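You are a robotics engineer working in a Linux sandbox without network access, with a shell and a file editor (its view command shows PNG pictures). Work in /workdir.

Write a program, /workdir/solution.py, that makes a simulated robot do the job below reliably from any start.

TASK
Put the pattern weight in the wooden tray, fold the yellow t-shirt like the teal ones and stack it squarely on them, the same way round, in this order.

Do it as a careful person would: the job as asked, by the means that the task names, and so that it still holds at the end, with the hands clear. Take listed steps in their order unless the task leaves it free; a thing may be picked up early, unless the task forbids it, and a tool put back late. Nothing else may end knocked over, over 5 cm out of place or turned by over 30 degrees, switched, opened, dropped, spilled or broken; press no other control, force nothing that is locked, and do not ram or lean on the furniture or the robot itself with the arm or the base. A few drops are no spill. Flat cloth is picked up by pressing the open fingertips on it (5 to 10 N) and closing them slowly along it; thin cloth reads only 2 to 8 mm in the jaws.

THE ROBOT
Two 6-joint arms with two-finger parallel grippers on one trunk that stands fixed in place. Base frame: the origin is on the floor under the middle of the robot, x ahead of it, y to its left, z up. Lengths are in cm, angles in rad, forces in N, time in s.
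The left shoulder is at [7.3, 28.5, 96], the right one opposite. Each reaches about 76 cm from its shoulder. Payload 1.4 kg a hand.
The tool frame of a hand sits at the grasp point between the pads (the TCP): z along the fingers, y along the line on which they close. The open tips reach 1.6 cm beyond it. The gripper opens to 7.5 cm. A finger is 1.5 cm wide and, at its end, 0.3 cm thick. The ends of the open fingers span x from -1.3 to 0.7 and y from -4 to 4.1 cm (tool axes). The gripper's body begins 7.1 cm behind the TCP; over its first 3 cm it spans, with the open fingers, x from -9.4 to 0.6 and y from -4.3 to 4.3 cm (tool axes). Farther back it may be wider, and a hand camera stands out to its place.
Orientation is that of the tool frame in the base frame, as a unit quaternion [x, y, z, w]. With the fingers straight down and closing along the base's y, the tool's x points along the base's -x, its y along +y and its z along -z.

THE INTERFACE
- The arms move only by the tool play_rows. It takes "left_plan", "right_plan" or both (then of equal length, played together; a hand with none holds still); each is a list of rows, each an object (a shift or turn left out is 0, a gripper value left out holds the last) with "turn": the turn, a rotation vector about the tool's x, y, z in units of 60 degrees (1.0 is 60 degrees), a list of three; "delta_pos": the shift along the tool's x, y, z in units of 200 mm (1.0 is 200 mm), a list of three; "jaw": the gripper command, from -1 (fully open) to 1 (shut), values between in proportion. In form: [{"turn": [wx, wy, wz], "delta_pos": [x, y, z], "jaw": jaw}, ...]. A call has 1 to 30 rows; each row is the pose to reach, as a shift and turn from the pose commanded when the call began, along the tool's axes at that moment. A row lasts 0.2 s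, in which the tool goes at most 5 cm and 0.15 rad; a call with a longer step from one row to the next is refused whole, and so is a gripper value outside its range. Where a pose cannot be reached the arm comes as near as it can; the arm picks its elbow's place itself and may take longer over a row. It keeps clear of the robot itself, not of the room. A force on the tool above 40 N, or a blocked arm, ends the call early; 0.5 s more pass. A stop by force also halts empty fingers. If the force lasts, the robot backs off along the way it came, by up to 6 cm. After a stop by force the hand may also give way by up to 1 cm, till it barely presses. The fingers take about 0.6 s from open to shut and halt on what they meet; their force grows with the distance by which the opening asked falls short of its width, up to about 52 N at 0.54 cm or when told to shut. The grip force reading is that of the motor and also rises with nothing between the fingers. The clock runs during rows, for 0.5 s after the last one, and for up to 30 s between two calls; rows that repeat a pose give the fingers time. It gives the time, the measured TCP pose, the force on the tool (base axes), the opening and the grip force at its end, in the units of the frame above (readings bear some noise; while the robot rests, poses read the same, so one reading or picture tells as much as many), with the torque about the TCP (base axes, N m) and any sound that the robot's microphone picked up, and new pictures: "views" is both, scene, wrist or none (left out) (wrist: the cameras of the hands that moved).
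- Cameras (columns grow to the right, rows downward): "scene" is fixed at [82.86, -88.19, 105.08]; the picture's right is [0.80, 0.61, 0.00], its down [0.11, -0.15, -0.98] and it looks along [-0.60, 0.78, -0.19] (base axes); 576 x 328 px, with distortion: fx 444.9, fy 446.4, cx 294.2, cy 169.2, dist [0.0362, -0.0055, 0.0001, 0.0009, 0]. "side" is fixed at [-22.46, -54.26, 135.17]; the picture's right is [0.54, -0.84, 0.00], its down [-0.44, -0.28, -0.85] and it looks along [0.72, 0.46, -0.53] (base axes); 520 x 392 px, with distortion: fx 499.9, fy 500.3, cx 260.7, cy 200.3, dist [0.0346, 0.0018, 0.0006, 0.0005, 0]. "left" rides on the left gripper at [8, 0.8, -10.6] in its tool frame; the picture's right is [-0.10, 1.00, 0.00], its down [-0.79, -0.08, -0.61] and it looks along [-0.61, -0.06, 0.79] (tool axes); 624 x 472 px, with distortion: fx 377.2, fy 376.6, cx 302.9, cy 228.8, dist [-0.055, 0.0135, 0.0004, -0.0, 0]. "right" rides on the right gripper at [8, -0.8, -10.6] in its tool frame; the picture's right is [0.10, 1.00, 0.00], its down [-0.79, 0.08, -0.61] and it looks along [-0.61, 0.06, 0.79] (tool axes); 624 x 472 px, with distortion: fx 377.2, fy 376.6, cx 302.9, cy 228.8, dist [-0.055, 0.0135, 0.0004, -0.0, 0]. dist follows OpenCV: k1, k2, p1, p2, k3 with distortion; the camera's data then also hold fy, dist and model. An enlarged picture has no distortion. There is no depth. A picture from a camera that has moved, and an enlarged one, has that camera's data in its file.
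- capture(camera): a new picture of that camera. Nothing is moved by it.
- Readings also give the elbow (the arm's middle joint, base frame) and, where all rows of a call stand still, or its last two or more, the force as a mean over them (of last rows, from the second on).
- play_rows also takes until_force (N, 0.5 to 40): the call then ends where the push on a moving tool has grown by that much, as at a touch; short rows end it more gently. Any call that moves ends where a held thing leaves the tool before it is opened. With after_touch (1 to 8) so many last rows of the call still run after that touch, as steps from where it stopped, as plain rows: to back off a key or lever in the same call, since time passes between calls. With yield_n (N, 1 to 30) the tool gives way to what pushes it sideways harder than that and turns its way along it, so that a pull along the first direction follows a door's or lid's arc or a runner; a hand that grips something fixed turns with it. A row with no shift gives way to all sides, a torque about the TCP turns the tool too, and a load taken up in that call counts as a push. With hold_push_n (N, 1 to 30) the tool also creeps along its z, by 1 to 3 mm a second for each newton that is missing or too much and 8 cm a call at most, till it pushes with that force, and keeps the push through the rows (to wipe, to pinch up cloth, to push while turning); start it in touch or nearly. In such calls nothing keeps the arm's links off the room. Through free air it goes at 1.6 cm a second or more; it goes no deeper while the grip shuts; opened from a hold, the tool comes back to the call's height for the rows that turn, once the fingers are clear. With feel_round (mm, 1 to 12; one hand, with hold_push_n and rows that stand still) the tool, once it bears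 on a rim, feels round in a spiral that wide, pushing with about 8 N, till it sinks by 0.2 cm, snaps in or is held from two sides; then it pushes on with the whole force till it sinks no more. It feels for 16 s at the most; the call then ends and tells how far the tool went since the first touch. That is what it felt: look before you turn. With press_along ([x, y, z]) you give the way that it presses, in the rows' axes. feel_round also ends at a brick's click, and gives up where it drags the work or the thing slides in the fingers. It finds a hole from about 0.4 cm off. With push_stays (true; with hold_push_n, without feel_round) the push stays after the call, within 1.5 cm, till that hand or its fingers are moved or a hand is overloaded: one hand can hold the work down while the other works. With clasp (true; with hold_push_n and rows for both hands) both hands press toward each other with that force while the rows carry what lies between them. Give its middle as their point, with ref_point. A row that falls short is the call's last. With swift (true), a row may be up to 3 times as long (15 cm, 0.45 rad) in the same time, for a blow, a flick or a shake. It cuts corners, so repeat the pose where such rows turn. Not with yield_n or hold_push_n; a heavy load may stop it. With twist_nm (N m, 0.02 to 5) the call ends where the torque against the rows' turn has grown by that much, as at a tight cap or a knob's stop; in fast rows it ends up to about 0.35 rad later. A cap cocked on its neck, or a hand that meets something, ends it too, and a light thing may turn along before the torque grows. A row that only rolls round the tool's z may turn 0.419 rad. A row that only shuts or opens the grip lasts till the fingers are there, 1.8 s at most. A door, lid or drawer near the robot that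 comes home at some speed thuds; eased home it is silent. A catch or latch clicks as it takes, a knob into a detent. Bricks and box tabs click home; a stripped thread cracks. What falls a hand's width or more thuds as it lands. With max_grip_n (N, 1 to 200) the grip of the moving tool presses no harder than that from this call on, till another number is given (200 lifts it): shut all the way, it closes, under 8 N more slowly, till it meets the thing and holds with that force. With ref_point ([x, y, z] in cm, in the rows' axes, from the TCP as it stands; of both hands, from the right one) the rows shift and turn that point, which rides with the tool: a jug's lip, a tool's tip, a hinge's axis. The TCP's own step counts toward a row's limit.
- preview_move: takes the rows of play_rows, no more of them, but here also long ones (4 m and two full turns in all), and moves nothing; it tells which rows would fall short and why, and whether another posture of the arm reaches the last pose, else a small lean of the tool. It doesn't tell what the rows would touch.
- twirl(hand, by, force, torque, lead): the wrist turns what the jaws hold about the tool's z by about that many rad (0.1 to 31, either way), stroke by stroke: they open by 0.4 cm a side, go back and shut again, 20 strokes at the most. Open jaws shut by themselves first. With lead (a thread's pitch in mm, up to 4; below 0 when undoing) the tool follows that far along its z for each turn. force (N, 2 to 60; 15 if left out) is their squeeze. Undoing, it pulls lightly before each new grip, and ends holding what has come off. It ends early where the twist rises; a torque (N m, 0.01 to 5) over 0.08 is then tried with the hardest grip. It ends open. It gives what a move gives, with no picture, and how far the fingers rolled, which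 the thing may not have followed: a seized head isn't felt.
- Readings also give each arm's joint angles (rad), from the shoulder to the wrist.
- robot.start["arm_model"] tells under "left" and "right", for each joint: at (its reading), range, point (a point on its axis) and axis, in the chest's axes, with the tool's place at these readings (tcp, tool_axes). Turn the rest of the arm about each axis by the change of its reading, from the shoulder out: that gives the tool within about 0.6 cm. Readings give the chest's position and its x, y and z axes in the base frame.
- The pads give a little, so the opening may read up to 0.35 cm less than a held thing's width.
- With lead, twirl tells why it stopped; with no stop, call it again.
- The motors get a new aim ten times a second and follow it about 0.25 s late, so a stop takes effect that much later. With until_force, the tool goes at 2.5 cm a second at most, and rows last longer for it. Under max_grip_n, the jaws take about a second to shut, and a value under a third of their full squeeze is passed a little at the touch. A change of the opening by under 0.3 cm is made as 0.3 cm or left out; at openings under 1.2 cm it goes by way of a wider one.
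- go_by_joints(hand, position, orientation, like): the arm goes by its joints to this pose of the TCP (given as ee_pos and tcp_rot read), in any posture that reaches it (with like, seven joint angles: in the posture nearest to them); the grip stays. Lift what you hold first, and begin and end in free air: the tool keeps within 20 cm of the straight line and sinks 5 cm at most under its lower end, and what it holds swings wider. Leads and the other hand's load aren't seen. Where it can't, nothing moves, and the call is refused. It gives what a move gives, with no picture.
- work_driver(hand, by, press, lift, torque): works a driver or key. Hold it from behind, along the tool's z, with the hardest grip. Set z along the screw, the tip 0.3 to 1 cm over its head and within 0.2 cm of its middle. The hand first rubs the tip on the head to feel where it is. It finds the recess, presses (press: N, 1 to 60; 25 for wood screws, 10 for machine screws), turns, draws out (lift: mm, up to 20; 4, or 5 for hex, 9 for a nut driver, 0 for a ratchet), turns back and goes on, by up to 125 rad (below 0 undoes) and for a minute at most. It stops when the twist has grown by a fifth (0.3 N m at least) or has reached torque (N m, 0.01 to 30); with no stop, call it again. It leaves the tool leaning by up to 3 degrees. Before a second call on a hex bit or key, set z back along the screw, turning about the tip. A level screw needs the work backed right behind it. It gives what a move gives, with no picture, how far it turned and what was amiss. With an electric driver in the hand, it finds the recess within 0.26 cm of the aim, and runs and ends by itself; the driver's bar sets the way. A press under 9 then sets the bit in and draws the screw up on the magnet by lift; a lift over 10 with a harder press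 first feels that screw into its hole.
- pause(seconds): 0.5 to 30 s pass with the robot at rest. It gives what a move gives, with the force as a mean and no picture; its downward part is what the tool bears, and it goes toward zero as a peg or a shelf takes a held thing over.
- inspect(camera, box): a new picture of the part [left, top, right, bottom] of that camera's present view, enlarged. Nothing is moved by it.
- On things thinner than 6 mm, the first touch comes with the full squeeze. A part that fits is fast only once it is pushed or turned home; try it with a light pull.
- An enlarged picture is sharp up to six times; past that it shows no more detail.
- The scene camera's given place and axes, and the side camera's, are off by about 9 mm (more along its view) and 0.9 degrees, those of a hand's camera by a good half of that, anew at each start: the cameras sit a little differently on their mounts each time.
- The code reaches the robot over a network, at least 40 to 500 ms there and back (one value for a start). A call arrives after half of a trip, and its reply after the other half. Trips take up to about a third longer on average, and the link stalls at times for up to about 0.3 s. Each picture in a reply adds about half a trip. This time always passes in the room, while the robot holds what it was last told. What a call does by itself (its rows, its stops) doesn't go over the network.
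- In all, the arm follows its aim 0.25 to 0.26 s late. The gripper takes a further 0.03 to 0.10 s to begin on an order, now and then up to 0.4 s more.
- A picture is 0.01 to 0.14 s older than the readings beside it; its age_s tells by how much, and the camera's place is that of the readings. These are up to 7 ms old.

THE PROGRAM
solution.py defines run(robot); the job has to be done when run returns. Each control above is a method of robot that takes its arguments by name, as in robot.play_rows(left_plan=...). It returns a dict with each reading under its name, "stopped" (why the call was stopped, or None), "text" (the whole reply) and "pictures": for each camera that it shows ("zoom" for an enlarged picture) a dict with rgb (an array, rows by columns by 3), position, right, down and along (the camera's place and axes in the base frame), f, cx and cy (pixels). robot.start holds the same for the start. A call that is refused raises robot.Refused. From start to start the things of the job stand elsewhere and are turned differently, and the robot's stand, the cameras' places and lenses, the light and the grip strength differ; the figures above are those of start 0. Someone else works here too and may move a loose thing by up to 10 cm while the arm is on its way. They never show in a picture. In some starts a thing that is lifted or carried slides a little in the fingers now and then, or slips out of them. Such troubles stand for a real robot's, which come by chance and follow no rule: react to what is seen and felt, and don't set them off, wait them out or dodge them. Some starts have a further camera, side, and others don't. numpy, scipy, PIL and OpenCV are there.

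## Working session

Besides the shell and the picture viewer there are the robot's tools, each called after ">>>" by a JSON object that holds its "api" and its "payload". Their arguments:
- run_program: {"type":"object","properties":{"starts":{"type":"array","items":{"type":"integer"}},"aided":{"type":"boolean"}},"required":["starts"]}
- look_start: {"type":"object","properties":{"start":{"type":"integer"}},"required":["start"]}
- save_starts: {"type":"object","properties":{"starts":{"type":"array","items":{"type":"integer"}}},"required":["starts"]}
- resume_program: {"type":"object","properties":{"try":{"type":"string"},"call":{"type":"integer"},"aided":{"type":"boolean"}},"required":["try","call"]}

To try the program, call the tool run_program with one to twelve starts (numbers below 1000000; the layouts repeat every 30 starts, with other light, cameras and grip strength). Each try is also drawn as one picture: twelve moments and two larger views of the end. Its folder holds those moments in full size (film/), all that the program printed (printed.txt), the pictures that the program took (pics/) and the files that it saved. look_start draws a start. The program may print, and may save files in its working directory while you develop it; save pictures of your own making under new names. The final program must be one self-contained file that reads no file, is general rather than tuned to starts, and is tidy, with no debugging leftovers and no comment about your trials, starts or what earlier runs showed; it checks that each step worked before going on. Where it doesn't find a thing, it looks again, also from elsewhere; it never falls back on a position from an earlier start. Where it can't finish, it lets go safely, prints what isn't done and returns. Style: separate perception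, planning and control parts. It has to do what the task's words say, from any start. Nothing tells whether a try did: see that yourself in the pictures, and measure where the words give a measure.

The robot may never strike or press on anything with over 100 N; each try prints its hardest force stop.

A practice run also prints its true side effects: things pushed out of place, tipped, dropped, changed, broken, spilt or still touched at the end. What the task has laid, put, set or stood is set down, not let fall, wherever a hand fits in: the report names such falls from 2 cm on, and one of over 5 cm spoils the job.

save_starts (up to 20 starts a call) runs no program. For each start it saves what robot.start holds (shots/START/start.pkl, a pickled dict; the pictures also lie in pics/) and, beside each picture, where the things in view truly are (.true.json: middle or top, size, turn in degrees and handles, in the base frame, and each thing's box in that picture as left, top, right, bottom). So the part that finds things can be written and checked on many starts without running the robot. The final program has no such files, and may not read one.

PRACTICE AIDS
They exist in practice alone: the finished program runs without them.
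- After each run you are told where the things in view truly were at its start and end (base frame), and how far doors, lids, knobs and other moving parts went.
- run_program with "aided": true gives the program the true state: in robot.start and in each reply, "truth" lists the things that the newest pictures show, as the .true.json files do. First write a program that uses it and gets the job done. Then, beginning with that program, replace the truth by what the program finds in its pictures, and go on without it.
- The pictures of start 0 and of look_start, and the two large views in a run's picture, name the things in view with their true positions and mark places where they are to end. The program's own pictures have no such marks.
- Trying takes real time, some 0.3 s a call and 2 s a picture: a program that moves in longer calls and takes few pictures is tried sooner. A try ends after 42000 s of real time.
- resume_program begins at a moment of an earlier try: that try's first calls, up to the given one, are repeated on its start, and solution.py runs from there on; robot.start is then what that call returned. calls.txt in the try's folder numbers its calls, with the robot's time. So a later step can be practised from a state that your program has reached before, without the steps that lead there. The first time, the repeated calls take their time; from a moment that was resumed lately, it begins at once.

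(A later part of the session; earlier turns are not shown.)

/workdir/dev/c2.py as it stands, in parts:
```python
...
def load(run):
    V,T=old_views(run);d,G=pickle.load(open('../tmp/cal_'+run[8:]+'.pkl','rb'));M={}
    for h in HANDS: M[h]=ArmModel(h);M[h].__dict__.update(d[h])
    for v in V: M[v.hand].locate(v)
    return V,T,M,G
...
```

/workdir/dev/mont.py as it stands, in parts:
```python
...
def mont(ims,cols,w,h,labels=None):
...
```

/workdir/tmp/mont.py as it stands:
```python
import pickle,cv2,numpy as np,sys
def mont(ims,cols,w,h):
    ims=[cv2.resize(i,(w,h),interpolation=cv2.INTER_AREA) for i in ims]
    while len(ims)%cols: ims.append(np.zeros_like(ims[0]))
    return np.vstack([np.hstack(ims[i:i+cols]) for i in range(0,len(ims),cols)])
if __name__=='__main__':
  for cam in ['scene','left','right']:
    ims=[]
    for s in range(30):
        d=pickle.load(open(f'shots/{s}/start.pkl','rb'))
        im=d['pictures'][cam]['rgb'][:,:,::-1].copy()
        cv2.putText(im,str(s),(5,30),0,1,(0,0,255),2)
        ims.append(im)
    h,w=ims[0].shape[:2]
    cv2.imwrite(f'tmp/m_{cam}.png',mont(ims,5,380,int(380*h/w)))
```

```bash
cd /workdir/runs; for s in 21 7 9; do echo == $s; grep -v "survey/travel" 008_start$s/log.txt | cut -c1-170 | sed -n 4,22p; done
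```

```text
== 21
14 t38 +2.5 R34 survey/rest/travel |l [24.7 30.2 24.9] e[-0.2  0.2  0.1] F[2 0 3] w7.49 |r [ 24.7 -30.1  25. ] e[-0.2 -0.1  0.2] F[1 1 2] w7.49 
misfit 0.43499186771000886 friction [[0.34, 1.06, 0.79, 0.45, 0.92, 0.43], [0.15, 1.07, 1.08, 0.48, 0.77, 0.62]] options 957
weight [ 29.7 -17. ] [31.0, -17.0, 75.8] tray Box(frame=Frame(origin=array([ 36.5, -79.9]), angle=np.float64(3.149276844384654)), size=array([22.3, 11.6])) table Frame(or
15 t45 +7.4 R60 pick_up/go/travel |r [ 28.9 -17.6  11.9] e[-0.8 -0.6 -0.1] F[0 0 2] w7.49 
16 t47 +1.7 R62 pick_up/slide/follow |r [ 29.2 -17.3   7.7] e[-0.5 -0.3 -0.3] F[ 0 -1  1] w7.49 
17 t49 +1.8 R63 pick_up/slide/follow |r [ 29.  -17.3   4.1] e[-0.6 -0.3 -0.4] F[ 0 -1  2] w7.49 
18 t51 +2.0 R64 pick_up/slide/follow |r [ 29.1 -17.3  -0.1] e[-0.5 -0.3 -0.3] F[0 0 2] w7.49 
19 t53 +1.8 R66 move_on/pick_up/jaws |r [ 29.1 -17.4  -0.1] e[-0.5 -0.3 -0.3] F[0 0 2] w4.62 
20 t54 +1.1 R68 carry/slide/follow |r [ 29.2 -17.3   1.2] e[-0.4 -0.2 -0.3] F[-1  0 -5] w4.62 
21 t56 +2.4 R70 move_on/carry/follow |r [ 28.9 -31.7   1.2] e[-1.1  0.3 -0.4] F[ 0  0 -3] w4.55 
22 t58 +1.6 R72 move_on/carry/follow |r [ 28.7 -39.3   1.3] e[ 0.7 10.7 -0.2] F[-1  0  0] w1.98 stopped in row 5 (right hand): the held thing left the tool; the commanded
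23 t59 +0.8 R73 carry/follow/anchor |r [ 28.6 -39.3   1.3] e[ 0.6 10.7 -0.2] F[0 0 0] w1.98 stopped (right hand): the arm was blocked (arm near the robot's body); the com
24 t60 +1.5 R74 body/let_go/jaws |r [ 28.6 -39.3   1.3] e[-0.2  0.2 -1. ] F[0 0 0] w7.49 
25 t61 +1.3 R75 shift/slide/follow |r [ 30.2 -39.9  13.7] e[ 1.3 -0.4 -0.6] F[ 0  1 -1] w7.49 
26 t64 +2.6 R77 chart/photograph/travel |r [ 30.9 -30.1  24.9] e[ 0.7 -0.6 -1. ] F[-4  1 -3] w7.49 
27 t67 +2.8 R79 chart/photograph/travel |r [ 36.1 -30.2  25.1] e[ 0.9 -0.5 -1.2] F[-3  1 -2] w7.49 
28 t71 +3.8 R82 chart/photograph/travel |r [ 29.1 -38.9  24.8] e[ 0.7 -0.4 -1. ] F[ 1 -1  0] w7.49 
29 t73 +2.8 R84 chart/photograph/travel |r [ 28.8 -68.5  23. ] e[ 0.7 -0.4 -1.5] F[-7  5 -2] w7.49 
30 t76 +2.4 R86 chart/photograph/travel |r [ 41.7 -68.   32.3] e[ 1.1 -0.6 -1.8] F[-4  3 -2] w7.49 
== 7
14 t36 +2.3 R32 survey/rest/travel |l [24.8 30.1 24.9] e[-0.1  0.1  0.1] F[ 2 -1  3] w7.50 |r [ 24.9 -29.9  25.1] e[0.  0.1 0.3] F[1 2 2] w7.50 
misfit 0.5850090111026391 friction [[0.43, 0.76, 0.7, 0.44, 0.9, 0.67], [0.36, 1.11, 0.96, 0.48, 0.76, 0.52]] options 3450
weight [ 28.  -24.7] [27.9, -25.6, 75.8] tray Box(frame=Frame(origin=array([34.2, 28. ]), angle=np.float64(0.0017263536667962355)), size=array([18.9, 12. ])) table Frame(
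15 t45 +9.2 R62 pick_up/go/travel |l [ 32.1 -20.   15.3] e[4.1 4.7 3.3] F[-3  6 -1] w7.50 
16 t46 +0.8 R63 pick_up/slide/follow |l [ 32.1 -20.3  15.4] e[4.1 4.4 7.4] F[-1  2  1] w7.50 
17 t47 +0.8 R64 pick_up/slide/follow |l [ 32.1 -20.2  15.3] e[3.9 5.8 7.3] F[-3  7 -1] w7.50 
18 t50 +2.9 R65 photograph/rest/travel |l [22.3 35.7 31.4] e[-1.9  5.3  6.9] F[ 2 -1  3] w7.50 
19 t52 +2.2 R67 chart/photograph/travel |r [ 30.5 -33.7  25.2] e[-0.  -0.1 -0.4] F[-4 -2 -3] w7.50 
20 t54 +2.7 R69 chart/photograph/travel |r [ 35.4 -24.1  25.9] e[ 0.1 -0.1 -0.3] F[-2 -3 -1] w7.50 
21 t59 +4.2 R72 chart/photograph/travel |r [ 33.  -23.7  26.5] e[-0.   0.1 -0.4] F[-3  2 -2] w7.50 
22 t62 +3.1 R74 chart/photograph/travel |r [33.6 13.8 34.8] e[-0.2  0.1 -0.5] F[-6 -5 -4] w7.50 
23 t65 +3.0 R76 photograph/rest/travel |r [ 24.5 -29.1  24.5] e[-0.4  0.1  0.2] F[1 2 2] w7.50 
24 t66 +0.9 R77 chart/photograph/travel |l [22.3 33.9 30.9] e[-12.3  -1.    0.3] F[-1 -2 -4] w7.50 
25 t68 +2.6 R79 chart/photograph/travel |l [22.9 38.2 27.4] e[-16.5  15.2  -7. ] F[0 1 2] w7.50 
26 t71 +2.9 R81 pick_up/go/travel |l [ 33.3 -11.5  10.6] e[ 5.8 13.5 -1.4] F[-2  4  0] w7.50 
27 t73 +1.6 R82 pick_up/slide/follow |l [ 34.  -12.5   7.8] e[ 6.5 12.5 -0.2] F[-2  3  1] w7.50 
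28 t75 +2.1 R83 photograph/rest/travel |l [29.6 28.4 21. ] e[ 5.4 -2.  -3.4] F[ 1 -1  1] w7.50 
29 t77 +2.6 R85 chart/photograph/travel |r [ 31.5 -19.2  26.5] e[-0.  -0.1 -0.3] F[-4  1 -2] w7.50 
30 t79 +2.0 R87 chart/photograph/travel |r [ 35.6 -23.9  26.5] e[-0.1  0.1 -0.3] F[-4  2 -2] w7.50 
== 9
14 t36 +2.3 R34 survey/rest/travel |l [24.7 30.1 25. ] e[-0.2  0.1  0.2] F[ 2 -1  2] w7.49 |r [ 24.9 -30.1  24.9] e[-0.  -0.1  0.1] F[2 1 1] w7.49 
misfit 0.5495951461858216 friction [[0.22, 0.96, 0.79, 0.53, 0.78, 0.51], [0.29, 0.92, 1.1, 0.7, 0.67, 0.56]] options 2704
weight [ 29.3 -24.3] [27.4, -25.1, 75.8] tray Box(frame=Frame(origin=array([36.6, 17.9]), angle=np.float64(3.1510475799901103)), size=array([18.9, 11.9])) table Frame(ori
15 t42 +6.6 R54 pick_up/go/travel |r [ 28.3 -24.9  11.6] e[-1.  -0.5 -0.4] F[0 0 1] w7.49 
16 t44 +1.6 R56 pick_up/slide/follow |r [ 28.8 -24.7   7.8] e[-0.5 -0.3 -0.2] F[2 0 2] w7.49 
17 t45 +1.7 R58 pick_up/slide/follow |r [ 28.7 -24.9   4.2] e[-0.6 -0.2 -0.3] F[0 1 2] w7.49 
18 t46 +1.1 R58 pick_up/slide/follow |r [ 29.7 -24.7   2.8] e[0.8 0.1 2.5] F[ 3  2 13] w7.49 
19 t48 +1.4 R59 move_on/pick_up/jaws |r [ 29.7 -24.6   2.8] e[0.8 0.1 2.5] F[2 2 9] w1.96 
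20 t50 +1.7 R61 pick_up/let_go/jaws |r [ 29.7 -24.7   2.8] e[0.8 0.1 2.5] F[ 2  1 10] w7.46 
21 t51 +1.2 R61 shift/slide/follow |r [ 31.  -24.4  15.4] e[2.1 0.3 3.1] F[ 1  0 -2] w7.46 
22 t54 +2.9 R64 chart/photograph/travel |r [ 35.5 -29.3  29.7] e[0.2 0.1 3. ] F[-3 -2 -4] w7.46 
23 t56 +2.0 R65 chart/photograph/travel |r [ 37.4 -23.1  29.9] e[ 0.3 -0.   3. ] F[-2 -2 -3] w7.46 
24 t58 +2.5 R67 photograph/rest/travel |r [ 27.1 -29.3  27.8] e[-0.   0.1  2.6] F[2 1 2] w7.46 
25 t62 +3.6 R69 chart/photograph/travel |l [ 18.7 -11.6  30.1] e[ 0.1  0.  -0.3] F[-3  5 -3] w7.49 
26 t66 +4.7 R73 chart/photograph/travel |l [39.3 15.6 35.6] e[-0.1 -0.   0.1] F[ 2 -3  2] w7.49 
27 t69 +2.4 R74 photograph/rest/travel |l [26.5 30.4 25.5] e[-0.3 -0.   0.1] F[2 0 3] w7.49 
28 t72 +3.6 R76 chart/photograph/travel |r [32.1 12.2 29. ] e[0.2 0.1 3.6] F[-6 -5 -3] w7.46 
29 t75 +2.1 R78 chart/photograph/travel |r [31.2 17.9 35.2] e[-0.5  0.3  3.4] F[0 2 2] w7.46 
30 t78 +3.1 R80 pick_up/go/travel |r [ 30.1 -24.3  15. ] e[0.9 0.5 3. ] F[2 1 1] w7.46 
```

```bash
cd /workdir/dev; cat lib.py c1.py c4.py mont.py; cat src/c_calib.py
```

```text
import glob as _g,pickle,time,json,sys,os
for _f in sorted(_g.glob('/workdir/dev/src/*.py')): exec(compile(open(_f).read(),_f,'exec'))
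np.set_printoptions(precision=2,suppress=True,linewidth=170)
from mont import mont
def save(im,n='m'): cv2.imwrite(f'/workdir/tmp/{n}.png',im)
from lib import *
import glob
def old_views(run):
    L=pickle.load(open(run+'/log.pkl','rb'));V=[];prev={};way={h:np.zeros(6) for h in HANDS};T={}
    for tag,r in L:
        for h in HANDS:
            q=read_joints(r,h)
            if h in prev: way[h]=np.clip(way[h]+(q-prev[h])/0.01,-1,1)
            prev[h]=q
            if tag=='pose':
                V.append(View(h,r["pictures"][h],q,way[h],read_joints(r,other_hand(h))))
                for t in r['truth']:
                    if 'centre' in t: T[t['name']+('0' if 'teal' in t['name'] and t['centre'][2]<76 else '')]=t
    return V,T
if __name__=='__main__':
  for run in sorted(glob.glob('../runs/007_*')):
    V,T=old_views(run);t=time.time()
    M,G,e=calibrate(V)
    f=match_views(V,G)
    print(run[-8:],'%.2f'%e,len(f[0]),f[4].sum(),'%.0fs'%(time.time()-t))
    for h in HANDS: print('    ',np.degrees(M[h].offset).round(1),np.degrees(M[h].play).round(1),M[h].camera_shift,M[h].shift)
    pickle.dump(({h:M[h].__dict__ for h in HANDS},G),open('../tmp/cal_'+run[8:]+'.pkl','wb'))
from c2 import *
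def prep(V,G):
    for h in HANDS:
        w=table_tone([v for v in V if v.hand==h],G[h])
        for v in V:
            if v.hand==h: v.tones=log_tones(v.rgb)-w.astype(np.float32);v.free=~grown(G[h],7)
def rgb_of(t):
    g=t[...,2];return np.clip(np.exp(np.stack([g-t[...,1],g,g+t[...,0]],-1))*190-8,0,255).astype(np.uint8)
def poly(im,ch,P,col,closed=True,k=1): cv2.polylines(im,[np.round(ch.cells(P)[:,::-1]*k).astype(np.int32)],closed,col,1,cv2.LINE_AA)
if __name__=='__main__':
  ims=[];lab=[]
  for run in sorted(glob.glob('../runs/007_*')):
    V,T,M,G=load(run);prep(V,G);t0=time.time()
    ch=TableMap(V,Frame(np.array([50.,-8]),0),(96,156),3,1.0)
    w=find_weight(ch);tr=find_tray(ch);te=find_teal(ch);cl=find_cloth(ch,[(w,2.8)])
    tb,top=find_table(ch,ch.places[cl].mean(0))
    g=lambda n:np.array(T[n]['centre'][:2])
    pc=TableMap(V,Frame(ch.places[te].mean(0),0),(32,32),8,3.0);pb=fit_box(pc.outline(find_teal(pc)))
    print(run[-8:],'w',w-g('pattern weight'),'tray',tr and (tr.frame.origin-g('wooden tray'),tr.size),'pile',pb.frame.origin-g('folded teal t-shirt'),pb.size,round(wrap(math.degrees(pb.frame.angle)-T['folded teal t-shirt']['yaw']-90,180),1),'edge',tb.local(g('wooden tray')),round(math.degrees(tb.angle),1),'%.1fs'%(time.time()-t0),T.get('beeswax',{}).get('size'))
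    im=rgb_of(pc.tones);poly(im,pc,pb.corners(),(0,0,255));ims.append(im);lab.append(run[-8:])
  save(mont(ims,6,256,256,lab))
import cv2,numpy as np,sys,os
def mont(ims,cols,w,h,labels=None):
    out=[]
    for k,i in enumerate(ims):
        s=min(w/i.shape[1],h/i.shape[0]);j=cv2.resize(i,None,fx=s,fy=s,interpolation=cv2.INTER_AREA if s<1 else cv2.INTER_CUBIC)
        if j.ndim==2: j=cv2.cvtColor(j,cv2.COLOR_GRAY2BGR)
        c=np.zeros((h,w,3),np.uint8);c[:j.shape[0],:j.shape[1]]=j[:h,:w]
        if labels: cv2.putText(c,labels[k],(3,14),0,0.5,(0,0,255),1,cv2.LINE_AA)
        out.append(c)
    while len(out)%cols: out.append(np.zeros_like(out[0]))
    return np.vstack([np.hstack(out[i:i+cols]) for i in range(0,len(out),cols)])
if __name__=='__main__':
    cols,w,h=map(int,sys.argv[1:4]);fs=sys.argv[4:]
    cv2.imwrite('/workdir/tmp/m.png',mont([cv2.imread(f) for f in fs],cols,w,h,[os.path.basename(f)[:-4] for f in fs]))


# ======================================================================================
# Perception: pictures and calibration
# ======================================================================================

class View:
    """A hand camera's picture, with the arm's state when it was taken."""

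    def __init__(self, hand, picture, q, way, other_q):
        self.hand, self.q, self.way, self.other_q, self.rgb = hand, q, way, other_q, picture['rgb']
        self.tones = self.free = None
        self.lens = np.array([[picture['f'], 0, picture['cx']],
                              [0, picture.get('fy', picture['f']), picture['cy']], [0, 0, 1.0]])
        self.dist = np.asarray(picture.get('dist', np.zeros(5)), float)
        place, axes = forward(hand, q)
        u, _, v = np.linalg.svd(np.stack([picture['right'], picture['down'], picture['along']], 1))
        self.mount = axes.T @ (picture['position'] - place), axes.T @ u @ v
        self.place, self.axes = np.asarray(picture['position'], float), u @ v

    def rays(self, pixels):
        """Directions of these pixels in the camera's own axes."""
        flat = cv2.undistortPoints(np.asarray(pixels, float).reshape(-1, 1, 2), self.lens, self.dist)
        return np.column_stack([flat.reshape(-1, 2), np.ones(len(flat))])

    def on_plane(self, pixels, height):
        """Where these pixels lie on a level plane so far above the table."""
        return meet_plane(self.place, self.rays(pixels) @ self.axes.T, height)

    def project(self, points):
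        local = (np.asarray(points, float) - self.place) @ self.axes
        x, y = (np.clip(local[..., i] / np.maximum(local[..., 2], 1e-3), -1.5, 1.5) for i in (0, 1))
        k1, k2, p1, p2 = self.dist[:4]
        r2 = x * x + y * y
        gain = 1 + k1 * r2 + k2 * r2 * r2
        column = x * gain + 2 * p1 * x * y + p2 * (r2 + 2 * x * x)
        row = y * gain + p1 * (r2 + 2 * y * y) + 2 * p2 * x * y
        return np.stack([self.lens[0, 2] + self.lens[0, 0] * column, self.lens[1, 2] + self.lens[1, 1] * row], -1)


def meet_plane(origins, directions, height):
    run = (TABLE_Z + height - origins[..., 2]) / np.minimum(directions[..., 2], -1e-3)
    return origins[..., :2] + run[..., None] * directions[..., :2]


class ArmModel:
    """How an arm and its camera truly stand, given what the motors read."""
    SPREAD = np.array([0.05] * 6 + [0.005] * 6 + [0.01] * 3 + [0.5] * 3 + [1.5] * 3)
    USUAL_PLAY = np.radians([0.15, 0.12, 0.03, 0.1, 0.25, 0.47])

    def __init__(self, hand, values=np.zeros(len(SPREAD))):
        self.hand = hand
        self.offset, play, turn, self.camera_shift, self.shift = np.split(values * self.SPREAD, [6, 12, 15, 18])
        self.play = self.USUAL_PLAY + play
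        self.camera_turn = rot_vec(turn)

    def tool(self, q, way):
        place, axes = forward(self.hand, q + self.offset - self.play * way)
        return place + self.shift, axes

    def joints(self, place, axes):
        """The readings at which the tool is truly at this pose, the gears' play aside."""
        q = inverse(self.hand, place - self.shift, axes)
        return None if q is None else q - self.offset

    def mount(self, view):
        return view.mount[0] + self.camera_shift, self.camera_turn @ view.mount[1]

    def camera(self, view):
        place, axes = self.tool(view.q, view.way)
        shift, turn = self.mount(view)
        return place + axes @ shift, axes @ turn

    def locate(self, view):
        view.place, view.axes = self.camera(view)
        return view


OPEN_TIPS = np.array([[0.25, -3.88, 1.6], [0.25, 3.88, 1.6]])


def find_gripper(views):
    """The pixels that the open gripper covers in all these views, and those of its two tips."""
    greys = [cv2.cvtColor(view.rgb, cv2.COLOR_RGB2GRAY).astype(np.float32) for view in views]
    usual = np.percentile([grey / np.percentile(grey, 75) for grey in greys], 70, axis=0)
    labels, _ = ndimage.label(ndimage.binary_opening(usual < 0.62))
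    mask = np.isin(labels, [label for label in np.unique(labels[-1]) if label])
    middle = int(views[0].lens[0, 2])
    tips = []
    for first, half in ((0, mask[:, :middle]), (middle, mask[:, middle:])):
        top = int(np.argmax(half.sum(1) >= 3))
        tips.append((first + np.nonzero(half[top:top + 3])[1].mean(), top))
    return mask, np.array(tips)


def match_views(views, grippers):
    """Matching features: the two views' numbers, both rays, and whether it looks like bare table."""
    sift = cv2.SIFT_create(nfeatures=2000, contrastThreshold=0.008)
    features = []
    for view in views:
        free = ~ndimage.binary_dilation(grippers[view.hand], iterations=8)
        keys, marks = sift.detectAndCompute(cv2.cvtColor(view.rgb, cv2.COLOR_RGB2GRAY), free.astype(np.uint8))
        pixels = np.array([key.pt for key in keys]) - 0.25
        colour = cv2.blur(view.rgb, (9, 9))[pixels[:, 1].astype(int), pixels[:, 0].astype(int)] + 8.0
        usual = np.median(view.rgb[free], axis=0) + 8.0
        bare = (np.ptp(np.log(colour / usual), axis=1) < 0.3) & (colour[:, 1] > 0.6 * usual[1])
        features.append((view.rays(pixels), np.sqrt(marks / marks.sum(1, keepdims=True)), bare,
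                         view.on_plane(pixels, 1.0).astype(np.float32)))
    rng, found = np.random.default_rng(0), []
    for i, j in itertools.combinations(range(len(views)), 2):
        (rays_a, marks_a, bare_a, spots_a), (rays_b, marks_b, bare_b, spots_b) = features[i], features[j]
        likeness = marks_a @ marks_b.T
        a, b = np.arange(len(likeness)), likeness.argmax(1)
        best = likeness[a, b]
        likeness[a, b] = 0
        good = (1 - best < 0.64 * (1 - likeness.max(1))) & (np.linalg.norm(spots_a - spots_b[b], axis=1) < 14)
        a, b = a[good], b[good]
        if len(a) < 12:
            continue
        _, inliers = cv2.findEssentialMat(rays_a[a, :2], rays_b[b, :2], np.eye(3), cv2.RANSAC, 0.999, 0.003)
        if inliers is None or inliers.sum() < 10:
            continue
        a, b = a[inliers.ravel() > 0], b[inliers.ravel() > 0]
        bare = bare_a[a] & bare_b[b]
        for group in (np.flatnonzero(bare), np.flatnonzero(~bare)):
            found += [(i, j, rays_a[a[k]], rays_b[b[k]], bare[k]) for k in rng.permutation(group)[:15]]
    return [np.array(column) for column in zip(*found)]


def calibrate(views):
    """Fit both arm models so that the views agree with each other, the table and the fingertips.

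    Gives the models, the gripper masks and the typical misfit in pixels.
    """
    own = {hand: [view for view in views if view.hand == hand] for hand in HANDS}
    grippers, tips = {}, {}
    for hand in HANDS:
        grippers[hand], pixels = find_gripper(own[hand])
        tips[hand] = own[hand][0].rays(pixels)[:, :2]
    first, second, rays_a, rays_b, bare = match_views(views, grippers)
    focal, matches = views[0].lens[0, 0], len(first) + bare.sum()

    def models_of(values):
        return {hand: ArmModel(hand, part) for hand, part in zip(HANDS, np.split(values, 2))}

    def misfits(values):
        models = models_of(values)
        places, axes = map(np.array, zip(*(models[view.hand].camera(view) for view in views)))
        a, b = np.einsum('nij,nj->ni', axes[first], rays_a), np.einsum('nij,nj->ni', axes[second], rays_b)
        base = places[second] - places[first]
        normal_a, normal_b = np.cross(base, a), np.cross(base, b)
        across = (normal_a * b).sum(1) / np.sqrt((normal_a ** 2 + normal_b ** 2).sum(1))
        apart = meet_plane(places[first], a, 0.0) - meet_plane(places[second], b, 0.0)
        along = (apart * base[:, :2]).sum(1) / np.linalg.norm(base[:, :2], axis=1) / 90.0
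        fingers = []
        for hand in HANDS:
            shift, turn = models[hand].mount(own[hand][0])
            local = (OPEN_TIPS - shift) @ turn
            fingers.append((local[:, :2] / local[:, 2:] - tips[hand]).ravel())
        return np.concatenate([focal * across, focal * along[bare], focal * np.concatenate(fingers) / 1.5, values])

    values = np.zeros(2 * len(ArmModel.SPREAD))
    for step in range(16):
        now = misfits(values)
        slopes = np.column_stack([(misfits(values + 1e-3 * e) - now) / 1e-3 for e in np.eye(len(values))])
        scale = max(1.0, 20 * 0.7 ** step)
        weights = np.ones(len(now))
        weights[:matches] = 0.1 / (scale ** 2 + now[:matches] ** 2)
        values -= np.linalg.solve(slopes.T @ (slopes * weights[:, None]), slopes.T @ (weights * now))
    return models_of(values), grippers, float(np.median(np.abs(misfits(values)[:len(first)])))
```

```bash
cd /workdir/runs; sed -n 14,20p 008_start9/calls.txt | cut -c1-700; echo; sed -n 15,18p 008_start7/calls.txt | cut -c1-700; echo; sed -n 22,24p 008_start21/calls.txt | cut -c1-900; grep -h "stopped" 008_*/log.txt | sed 's/.*stopped/stopped/' | cut -c1-400 | sort | uniq -c
```

```text
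14 35.5 s play_rows
15 42.1 s play_rows
16 43.7 s play_rows
17 45.4 s play_rows
18 46.5 s play_rows
19 47.9 s play_rows
20 49.6 s play_rows

15 45.0 s play_rows
16 45.8 s play_rows
17 46.6 s play_rows
18 49.5 s play_rows

22 57.8 s play_rows
23 58.6 s go_by_joints
24 60.1 s play_rows
      1 stopped (right hand): the arm was blocked (arm near the robot's body); the commanded pose is now the measured one
      2 stopped in row 1 (left hand): the arm was blocked (arm near the other arm); the commanded pose is now the measured one
      1 stopped in row 1 (left hand): the arm was blocked (hand on the other arm); the commanded pose is now the measured one
      1 stopped in row 13 (left hand): the force on the tool passed its limit at 59 N (the readings are from after the stop); the commanded pose is now the measured one
      3 stopped in row 5 (right hand): the held thing left the tool; the commanded pose is now the measured one
      2 stopped in row 8 (left hand): the force on the tool passed its limit at 71 N (the readings are from after the stop); the commanded pose is now the measured one
```

```bash
cd /workdir; cat > solution.py <<'E'
def run(robot):
    t = robot.start['text']
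    print(t[:1500])
    print([k for k in robot.start.keys()])
E
```

```text
(no output)
```

>>> {"api": "resume_program", "payload": {"try": "008_start9", "call": 18}}

```text
start 9: the program ran to its end; ended at 46 s after 0 calls; force stops 0; side effects: none; picture: runs/009_start9/film.png
truly, at the start (base frame, cm): pattern weight middle [27.4, -25.1, 75.8], turned -168.0 degrees; wooden tray top [35.0, 17.5, 74.5], turned 90.0 degrees; yellow t-shirt middle [35.4, -7.8, 76.4], its own corners (two of the hem, then the upper outer ends) [[33.6, -5.6, 74.2], [29.3, -1.2, 74.3], [31.4, -0.3, 74.4], [41.1, -12.2, 74.1]], the middle of its top edge [35.8, 4.2, 74.2], 26% lying open; wooden tray middle [35.0, 17.5, 75.1], turned -90.0 degrees; folded teal t-shirt middle [40.6, -59.6, 77.0], turned -64.0 degrees; folded teal t-shirt middle [40.8, -58.7, 75.0], turned -67.0 degrees
truly, at the end (base frame, cm): pattern weight middle [27.4, -25.1, 75.8], turned -168.0 degrees; wooden tray top [35.0, 17.5, 74.5], turned 90.0 degrees; yellow t-shirt middle [35.4, -7.8, 76.4], its own corners (two of the hem, then the upper outer ends) [[33.6, -5.6, 74.2], [29.3, -1.2, 74.3], [31.4, -0.3, 74.4], [41.1, -12.2, 74.1]], the middle of its top edge [35.8, 4.2, 74.2], 26% lying open; wooden tray middle [35.0, 17.5, 75.1], turned -90.0 degrees; folded teal t-shirt middle [40.8, -58.7, 75.0], turned -67.0 degrees; folded teal t-shirt middle [40.6, -59.6, 77.0], turned -64.0 degrees
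time_s: 46.5
left_ee_pos: [24.32, 29.87, 100.57]
left_tcp_rot: [0.001, 0.989, -0.002, 0.149]
left_ft_force: [1.8, -0.5, 2.1]
left_torque: [0.05, 0.06, 0.01]
left_gripper_width: 7.49
left_grasp_force: 0.1
left_joint angles: [0.005, -0.442, 0.0, 2.054, 1.229, 1.569, 0.003]
left_elbow: [-3.31, 30.02, 119.91]
right_ee_pos: [27.56, -25.78, 78.11]
right_tcp_rot: [-0.113, 0.986, 0.003, 0.124]
right_ft_force: [2.6, 2.2, 12.6]
right_torque: [-0.36, 1.72, -0.1]
right_gripper_width: 7.49
right_grasp_force: 0.1
right_joint angles: [0.209, 0.103, 0.0, 2.609, 0.182, 1.587, -0.023]
right_elbow: [10.6, -29.01, 122.3]
right hand out of reach, approached as far as the arm can: row 2 (row 2: the arm would meet the robot's body; short by 0.5 cm and 0.0 rad)
right joints allow a turn about the tool's z of: [0.0, -1.745]
chest position: [-0.01, -0.01, 96.02]
chest axes: [[1.0, 0.0, 0.0], [0.0, 1.0, 0.0], [0.0, 0.0, 1.0]]
['stopped', 'text', 'time_s', 'left_ee_pos', 'left_tcp_rot', 'left_ft_force', 'left_torque', 'left_gripper_width', 'left_grasp_force', 'left_joint angles', 'left_elbow', 'right_ee_pos', 'right_tcp_rot', 'right_ft_force', 'right_torque', 'right_gripper_width', 'right_grasp_force', 'right_joint angles', 'right_elbow', 'right hand out of reach, approached as far as the arm can', "right joints allow a turn about the tool's z of", 'chest position', 'chest axes', 'pictures', 'arm_model']
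```

>>> {"api": "resume_program", "payload": {"try": "008_start7", "call": 15}}

```text
start 7: the program ran to its end; ended at 45 s after 0 calls; force stops 0; side effects: none; picture: runs/010_start7/film.png
truly, at the start (base frame, cm): pattern weight middle [27.9, -25.6, 75.8], turned -132.0 degrees; wooden tray top [35.0, 27.5, 74.5], turned 90.0 degrees; yellow t-shirt middle [35.6, -0.3, 76.4], its own corners (two of the hem, then the upper outer ends) [[33.2, 1.1, 74.2], [27.7, 3.8, 74.3], [29.3, 5.3, 74.4], [42.5, -2.6, 74.1]], the middle of its top edge [32.0, 11.1, 74.2], 26% lying open; wooden tray middle [35.0, 27.5, 75.1], turned -90.0 degrees; folded teal t-shirt middle [37.3, -49.0, 77.0], turned -53.0 degrees; folded teal t-shirt middle [37.2, -48.8, 75.0], turned -56.0 degrees
truly, at the end (base frame, cm): pattern weight middle [27.9, -25.6, 75.8], turned -132.0 degrees; wooden tray top [35.0, 27.5, 74.5], turned 90.0 degrees; yellow t-shirt middle [35.6, -0.3, 76.4], its own corners (two of the hem, then the upper outer ends) [[33.2, 1.1, 74.2], [27.7, 3.8, 74.3], [29.3, 5.3, 74.4], [42.5, -2.6, 74.1]], the middle of its top edge [32.0, 11.1, 74.2], 26% lying open; folded teal t-shirt middle [37.3, -49.0, 77.0], turned -53.0 degrees; folded teal t-shirt middle [37.2, -48.8, 75.0], turned -56.0 degrees
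time_s: 45.0
left_ee_pos: [31.24, -20.16, 91.32]
left_tcp_rot: [0.498, 0.829, -0.151, 0.204]
left_ft_force: [-4.3, 7.4, -1.7]
left_torque: [0.02, 0.03, 0.01]
left_gripper_width: 7.5
left_grasp_force: 0.0
left_joint angles: [1.089, 0.93, 0.0, 0.775, 0.925, 1.527, 0.019]
left_elbow: [16.7, 9.4, 111.8]
left hand out of reach, approached as far as the arm can: row 10 (row 10: the arm would meet the other arm; short by 5.3 cm and 0.087 rad)
right_ee_pos: [23.97, -29.93, 100.5]
right_tcp_rot: [0.002, 0.989, 0.001, 0.148]
right_ft_force: [1.9, 0.8, 1.9]
right_torque: [-0.09, 0.02, 0.04]
right_gripper_width: 7.5
right_grasp_force: 0.0
right_joint angles: [0.003, -0.454, 0.0, 2.063, 1.236, 1.571, 0.005]
right_elbow: [-3.61, -30.0, 119.7]
left joints allow a turn about the tool's z of: [0.0, -2.094]
the left forearm leant on something, up to 5 N
chest position: [0.01, 0.02, 96.01]
chest axes: [[1.0, -0.0001, 0.0], [0.0001, 1.0, 0.0], [0.0, 0.0, 1.0]]
['stopped', 'text', 'time_s', 'left_ee_pos', 'left_tcp_rot', 'left_ft_force', 'left_torque', 'left_gripper_width', 'left_grasp_force', 'left_joint angles', 'left_elbow', 'left hand out of reach, approached as far as the arm can', 'right_ee_pos', 'right_tcp_rot', 'right_ft_force', 'right_torque', 'right_gripper_width', 'right_grasp_force', 'right_joint angles', 'right_elbow', "left joints allow a turn about the tool's z of", 'the left forearm leant on something, up to 5 N', 'chest position', 'chest axes', 'pictures', 'arm_model']
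```

```bash
cd /workdir/runs; python3 - <<'E'
import sys,glob,cv2
sys.path.insert(0,'/workdir/dev')
from mont import mont
ims=[];lab=[]
for s in (6,24,11,2):
    for f in sorted(glob.glob(f'008_start{s}/ch0[2-5]*.png')): ims.append(cv2.imread(f));lab.append(f'{s} '+f[-6:-4])
cv2.imwrite('/workdir/tmp/m.png',mont(ims,4,340,340,lab))
ims=[];lab=[]
for s in (19,20,15,25):
    for f in sorted(glob.glob(f'008_start{s}/ch0[2-5]*.png')): ims.append(cv2.imread(f));lab.append(f'{s} '+f[-6:-4])
cv2.imwrite('/workdir/tmp/m2.png',mont(ims,4,340,340,lab))
E
```

```text
(no output)
```

View /workdir/tmp/m.png

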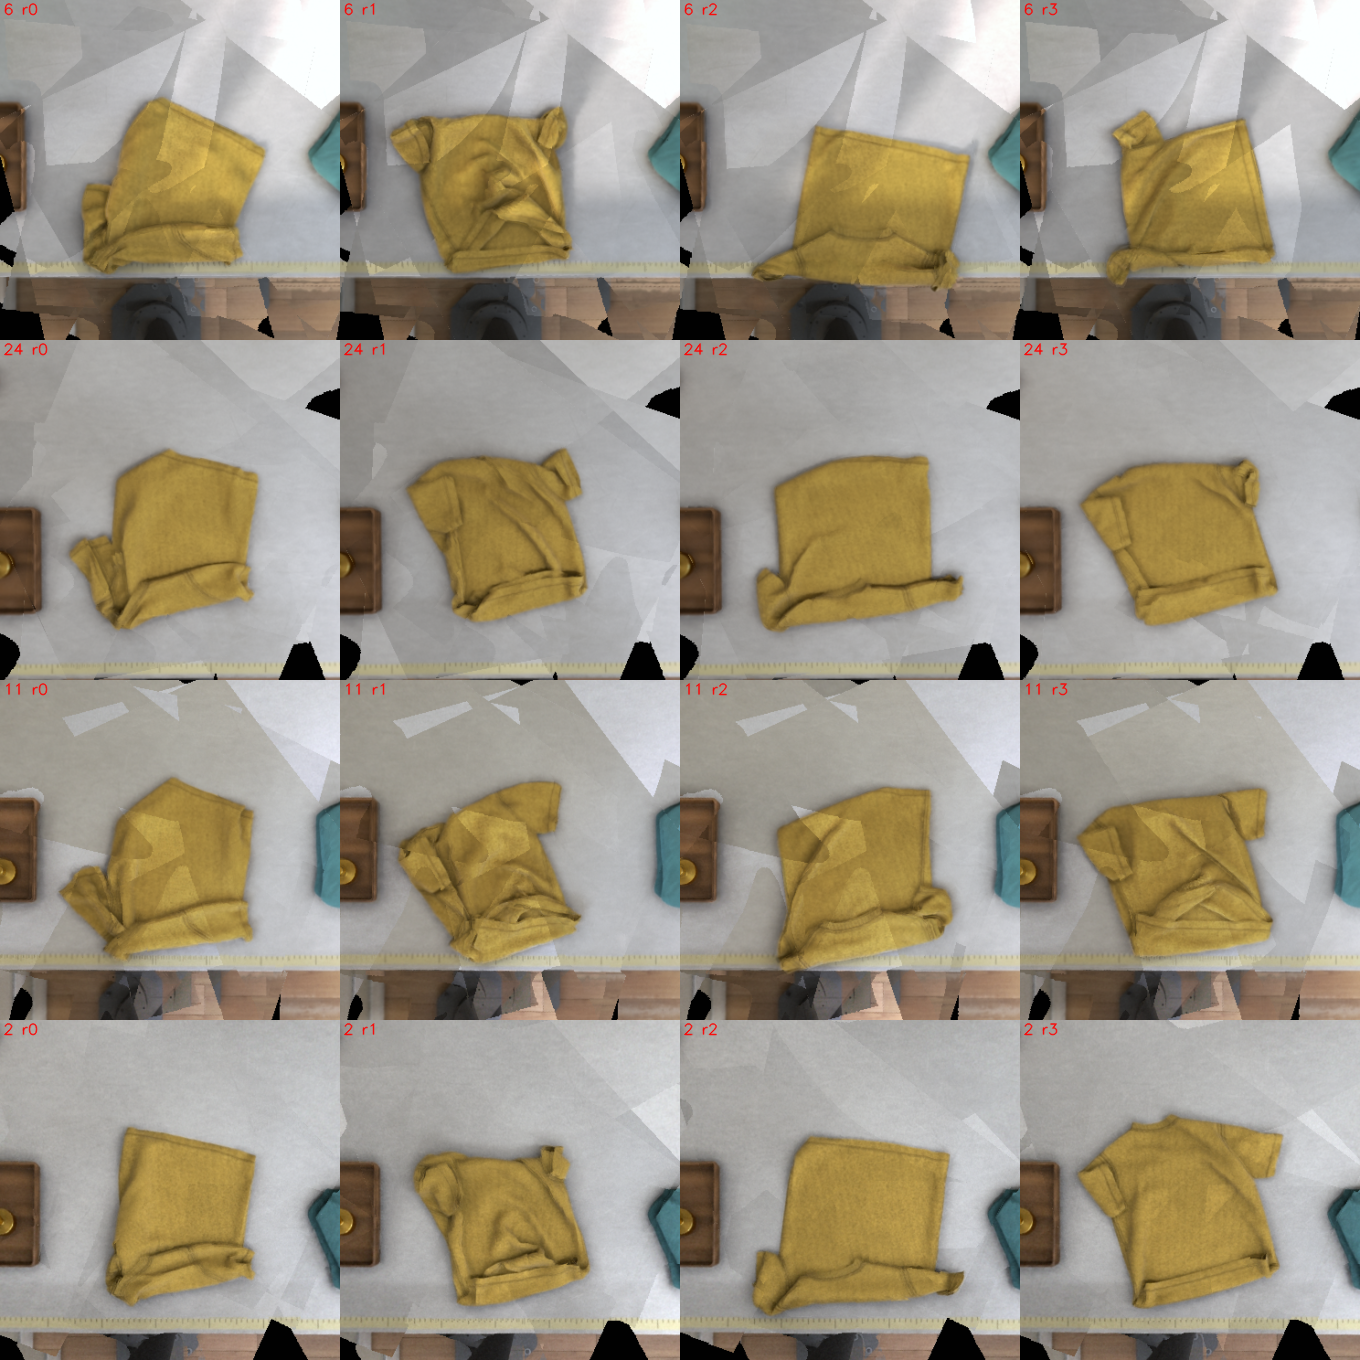

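View /workdir/tmp/m2.png

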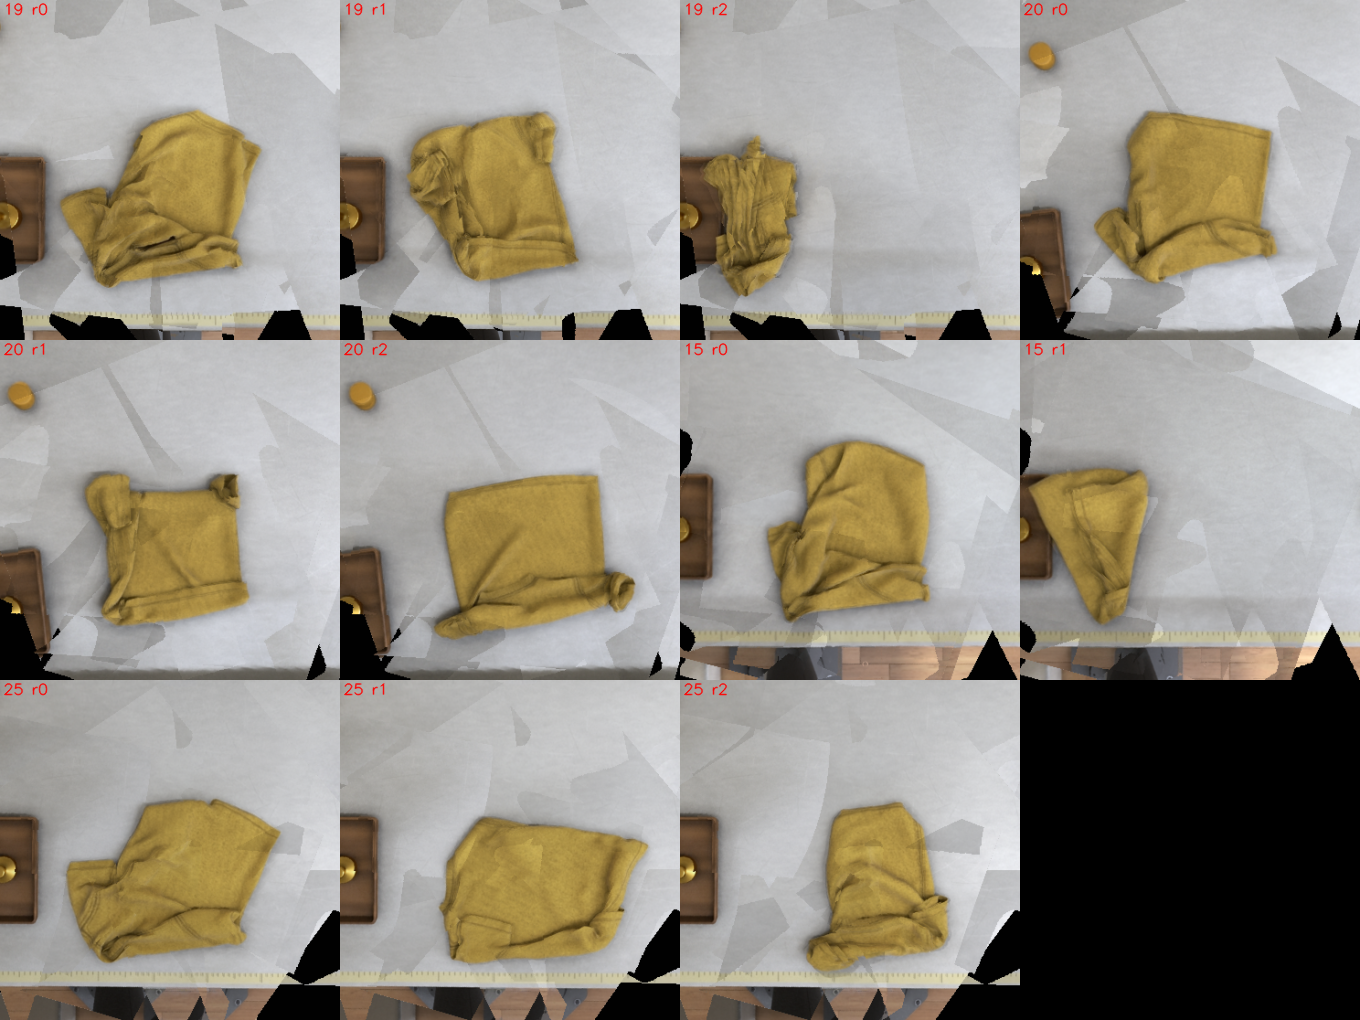

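```bash
cd /workdir/runs; ls 008_start2/pics | grep -v json | tr '\n' ' ' | cut -c1-1500; python3 - <<'E'
import pickle,glob,numpy as np
np.set_printoptions(precision=1,suppress=True,linewidth=200)
for s in (2,6,11,24,20):
  for f in sorted(glob.glob(f'008_start{s}/ch0[2-5]*.pkl')):
    d=pickle.load(open(f,'rb'));t=d['truth']['yellow t-shirt'];c=np.array(t['own_corners']);n=np.array(t['neck'])
    print(s,f[-6:-4],'hem %.1f'%np.linalg.norm(c[0]-c[1]),'tips %.1f'%np.linalg.norm(c[2]-c[3]),'len %.1f'%np.linalg.norm(n-(c[0]+c[1])/2),'z',c[:,2]-74,round(n[2]-74,1),t['size'],t['lies_open'])
print(t); print(d['truth']['folded teal t-shirt'])
E
```

```text
000_left.png 000_right.png 000_scene.png 000_side.png 003_left.png 003_right.png 004_left.png 004_right.png 006_left.png 006_right.png 007_left.png 007_right.png 009_left.png 009_right.png 010_left.png 010_right.png 012_left.png 012_right.png 013_left.png 013_right.png 015_left.png 015_right.png 016_left.png 016_right.png 018_left.png 018_right.png 023_left.png 024_left.png 033_left.png 039_left.png 040_left.png 043_right.png 045_right.png 046_right.png 048_right.png 051_left.png 051_right.png 053_left.png 053_right.png 057_left.png 057_right.png 057_scene.png 058_left.png 058_right.png 058_scene.png 059_left.png 059_right.png 063_right.png 064_right.png 065_right.png 067_right.png 068_right.png 071_left.png 071_right.png 072_left.png 072_right.png 076_left.png 076_right.png 076_scene.png 077_left.png 077_right.png 077_scene.png 078_left.png 078_right.png 081_right.png 083_right.png 084_right.png 085_right.png 087_right.png 089_left.png 089_right.png 090_left.png 090_right.png 097_left.png 097_right.png 097_scene.png 098_left.png 098_right.png 098_scene.png 099_left.png 099_right.png 102_right.png 103_right.png 105_right.png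 106_right.png 107_right.png 110_left.png 110_right.png 111_left.png 111_right.png 115_left.png 115_right.png 115_scene.png 116_left.png 116_right.png 116_scene.png 117_left.png 117_right.png 120_right.png 121_right.png 122_right.png 124_right.png 125_right.png Traceback (most recent call last):
  File "<stdin>", line 6, in <module>
KeyError: 'size'
```

```bash
cd /workdir/runs; python3 - <<'E'
import pickle,glob,numpy as np,cv2,sys
sys.path.insert(0,'/workdir/dev')
from mont import mont
np.set_printoptions(precision=1,suppress=True,linewidth=200)
for s in (2,6,11,24,20):
  for f in sorted(glob.glob(f'008_start{s}/ch0[2-5]*.pkl')):
    d=pickle.load(open(f,'rb'));t=d['truth']['yellow t-shirt'];c=np.array(t['own_corners']);n=np.array(t['neck'])
    print(s,f[-6:-4],'hem %.1f'%np.linalg.norm(c[0]-c[1]),'tips %.1f'%np.linalg.norm(c[2]-c[3]),'len %.1f'%np.linalg.norm(n-(c[0]+c[1])/2),'z',c[:,2]-74,round(n[2]-74,1),t['lies_open'])
print(t); print(d['truth']['folded teal t-shirt'])
ims=[];lab=[]
for n in ('076','097','115'):
    for c in ('scene','left','right'):
        im=cv2.imread(f'008_start2/pics/{n}_{c}.png')
        if c=='scene': im=im[20:300,130:500]
        ims.append(im);lab.append(n+c)
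cv2.imwrite('/workdir/tmp/m.png',mont(ims,3,450,340,lab))
E
```

```text
2 r0 hem 20.8 tips 23.7 len 27.5 z [0.2 0.2 0.1 0.1] 2.7 0.59
2 r1 hem 17.8 tips 21.0 len 20.2 z [1.2 1.5 3.4 0.1] 0.2 0.56
2 r2 hem 26.1 tips 35.9 len 23.3 z [1.  0.5 0.1 2.5] 0.6 0.76
2 r3 hem 22.6 tips 32.2 len 29.5 z [1.7 0.5 1.6 1. ] 0.2 0.78
6 r0 hem 21.2 tips 27.1 len 26.6 z [0.2 0.2 0.1 0.5] 1.9 0.62
6 r1 hem 21.3 tips 27.8 len 19.5 z [0.4 0.6 4.1 0.4] 0.2 0.61
6 r2 hem 28.6 tips 35.6 len 17.4 z [1.2 0.9 1.8 1.8] 0.6 0.67
6 r3 hem 23.5 tips 31.1 len 17.7 z [0.2 1.3 1.1 0.1] 0.2 0.57
11 r0 hem 14.9 tips 32.5 len 26.8 z [0.2 0.1 1.5 1.5] 2.5 0.66
11 r1 hem 15.3 tips 26.7 len 19.2 z [3.1 0.7 3.4 1.1] 0.2 0.59
11 r2 hem 25.8 tips 27.5 len 18.5 z [0.7 0.5 0.1 0.2] 1.4 0.68
11 r3 hem 24.5 tips 28.7 len 19.9 z [0.4 0.6 1.5 0.5] 0.2 0.67
24 r0 hem 21.0 tips 31.3 len 25.7 z [0.2 0.1 2.7 0.5] 3.1 0.66
24 r1 hem 18.5 tips 21.4 len 23.7 z [2.2 1.3 2.3 0.5] 0.2 0.63
24 r2 hem 24.6 tips 33.2 len 20.6 z [0.5 0.2 0.1 2.8] 0.6 0.73
24 r3 hem 21.8 tips 24.8 len 23.5 z [0.7 1.6 1.  3.9] 0.2 0.65
20 r0 hem 21.2 tips 30.8 len 24.6 z [0.2 0.2 1.  1.3] 3.3 0.61
20 r1 hem 22.2 tips 19.0 len 12.3 z [1.  0.6 2.5 0.1] 0.2 0.51
20 r2 hem 25.9 tips 29.3 len 18.5 z [0.8 0.2 3.3 2.5] 0.6 0.63
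{'name': 'yellow t-shirt', 'centre': [35.8, -7.4, 74.9], 'corners': [[25.2, 7.8, 75.2], [29.6, -24.1, 75.9], [54.0, -20.7, 74.8], [51.1, 6.3, 74.8]], 'top_z': 78.1, 'own_corners': [[54.0, -20.7, 74.8], [49.8, 4.9, 74.2], [28.4, 4.8, 77.3], [35.1, -23.7, 76.5]], 'lies_open': 0.63, 'neck': [33.8, -3.9, 74.6]}
{'name': 'folded teal t-shirt', 'centre': [42.0, -55.5, 77.0], 'size': [18.0, 19.9, 2.0], 'yaw': -101.0, 'tilt': 0, 'foot_top_z': [76.0, 78.1]}
```

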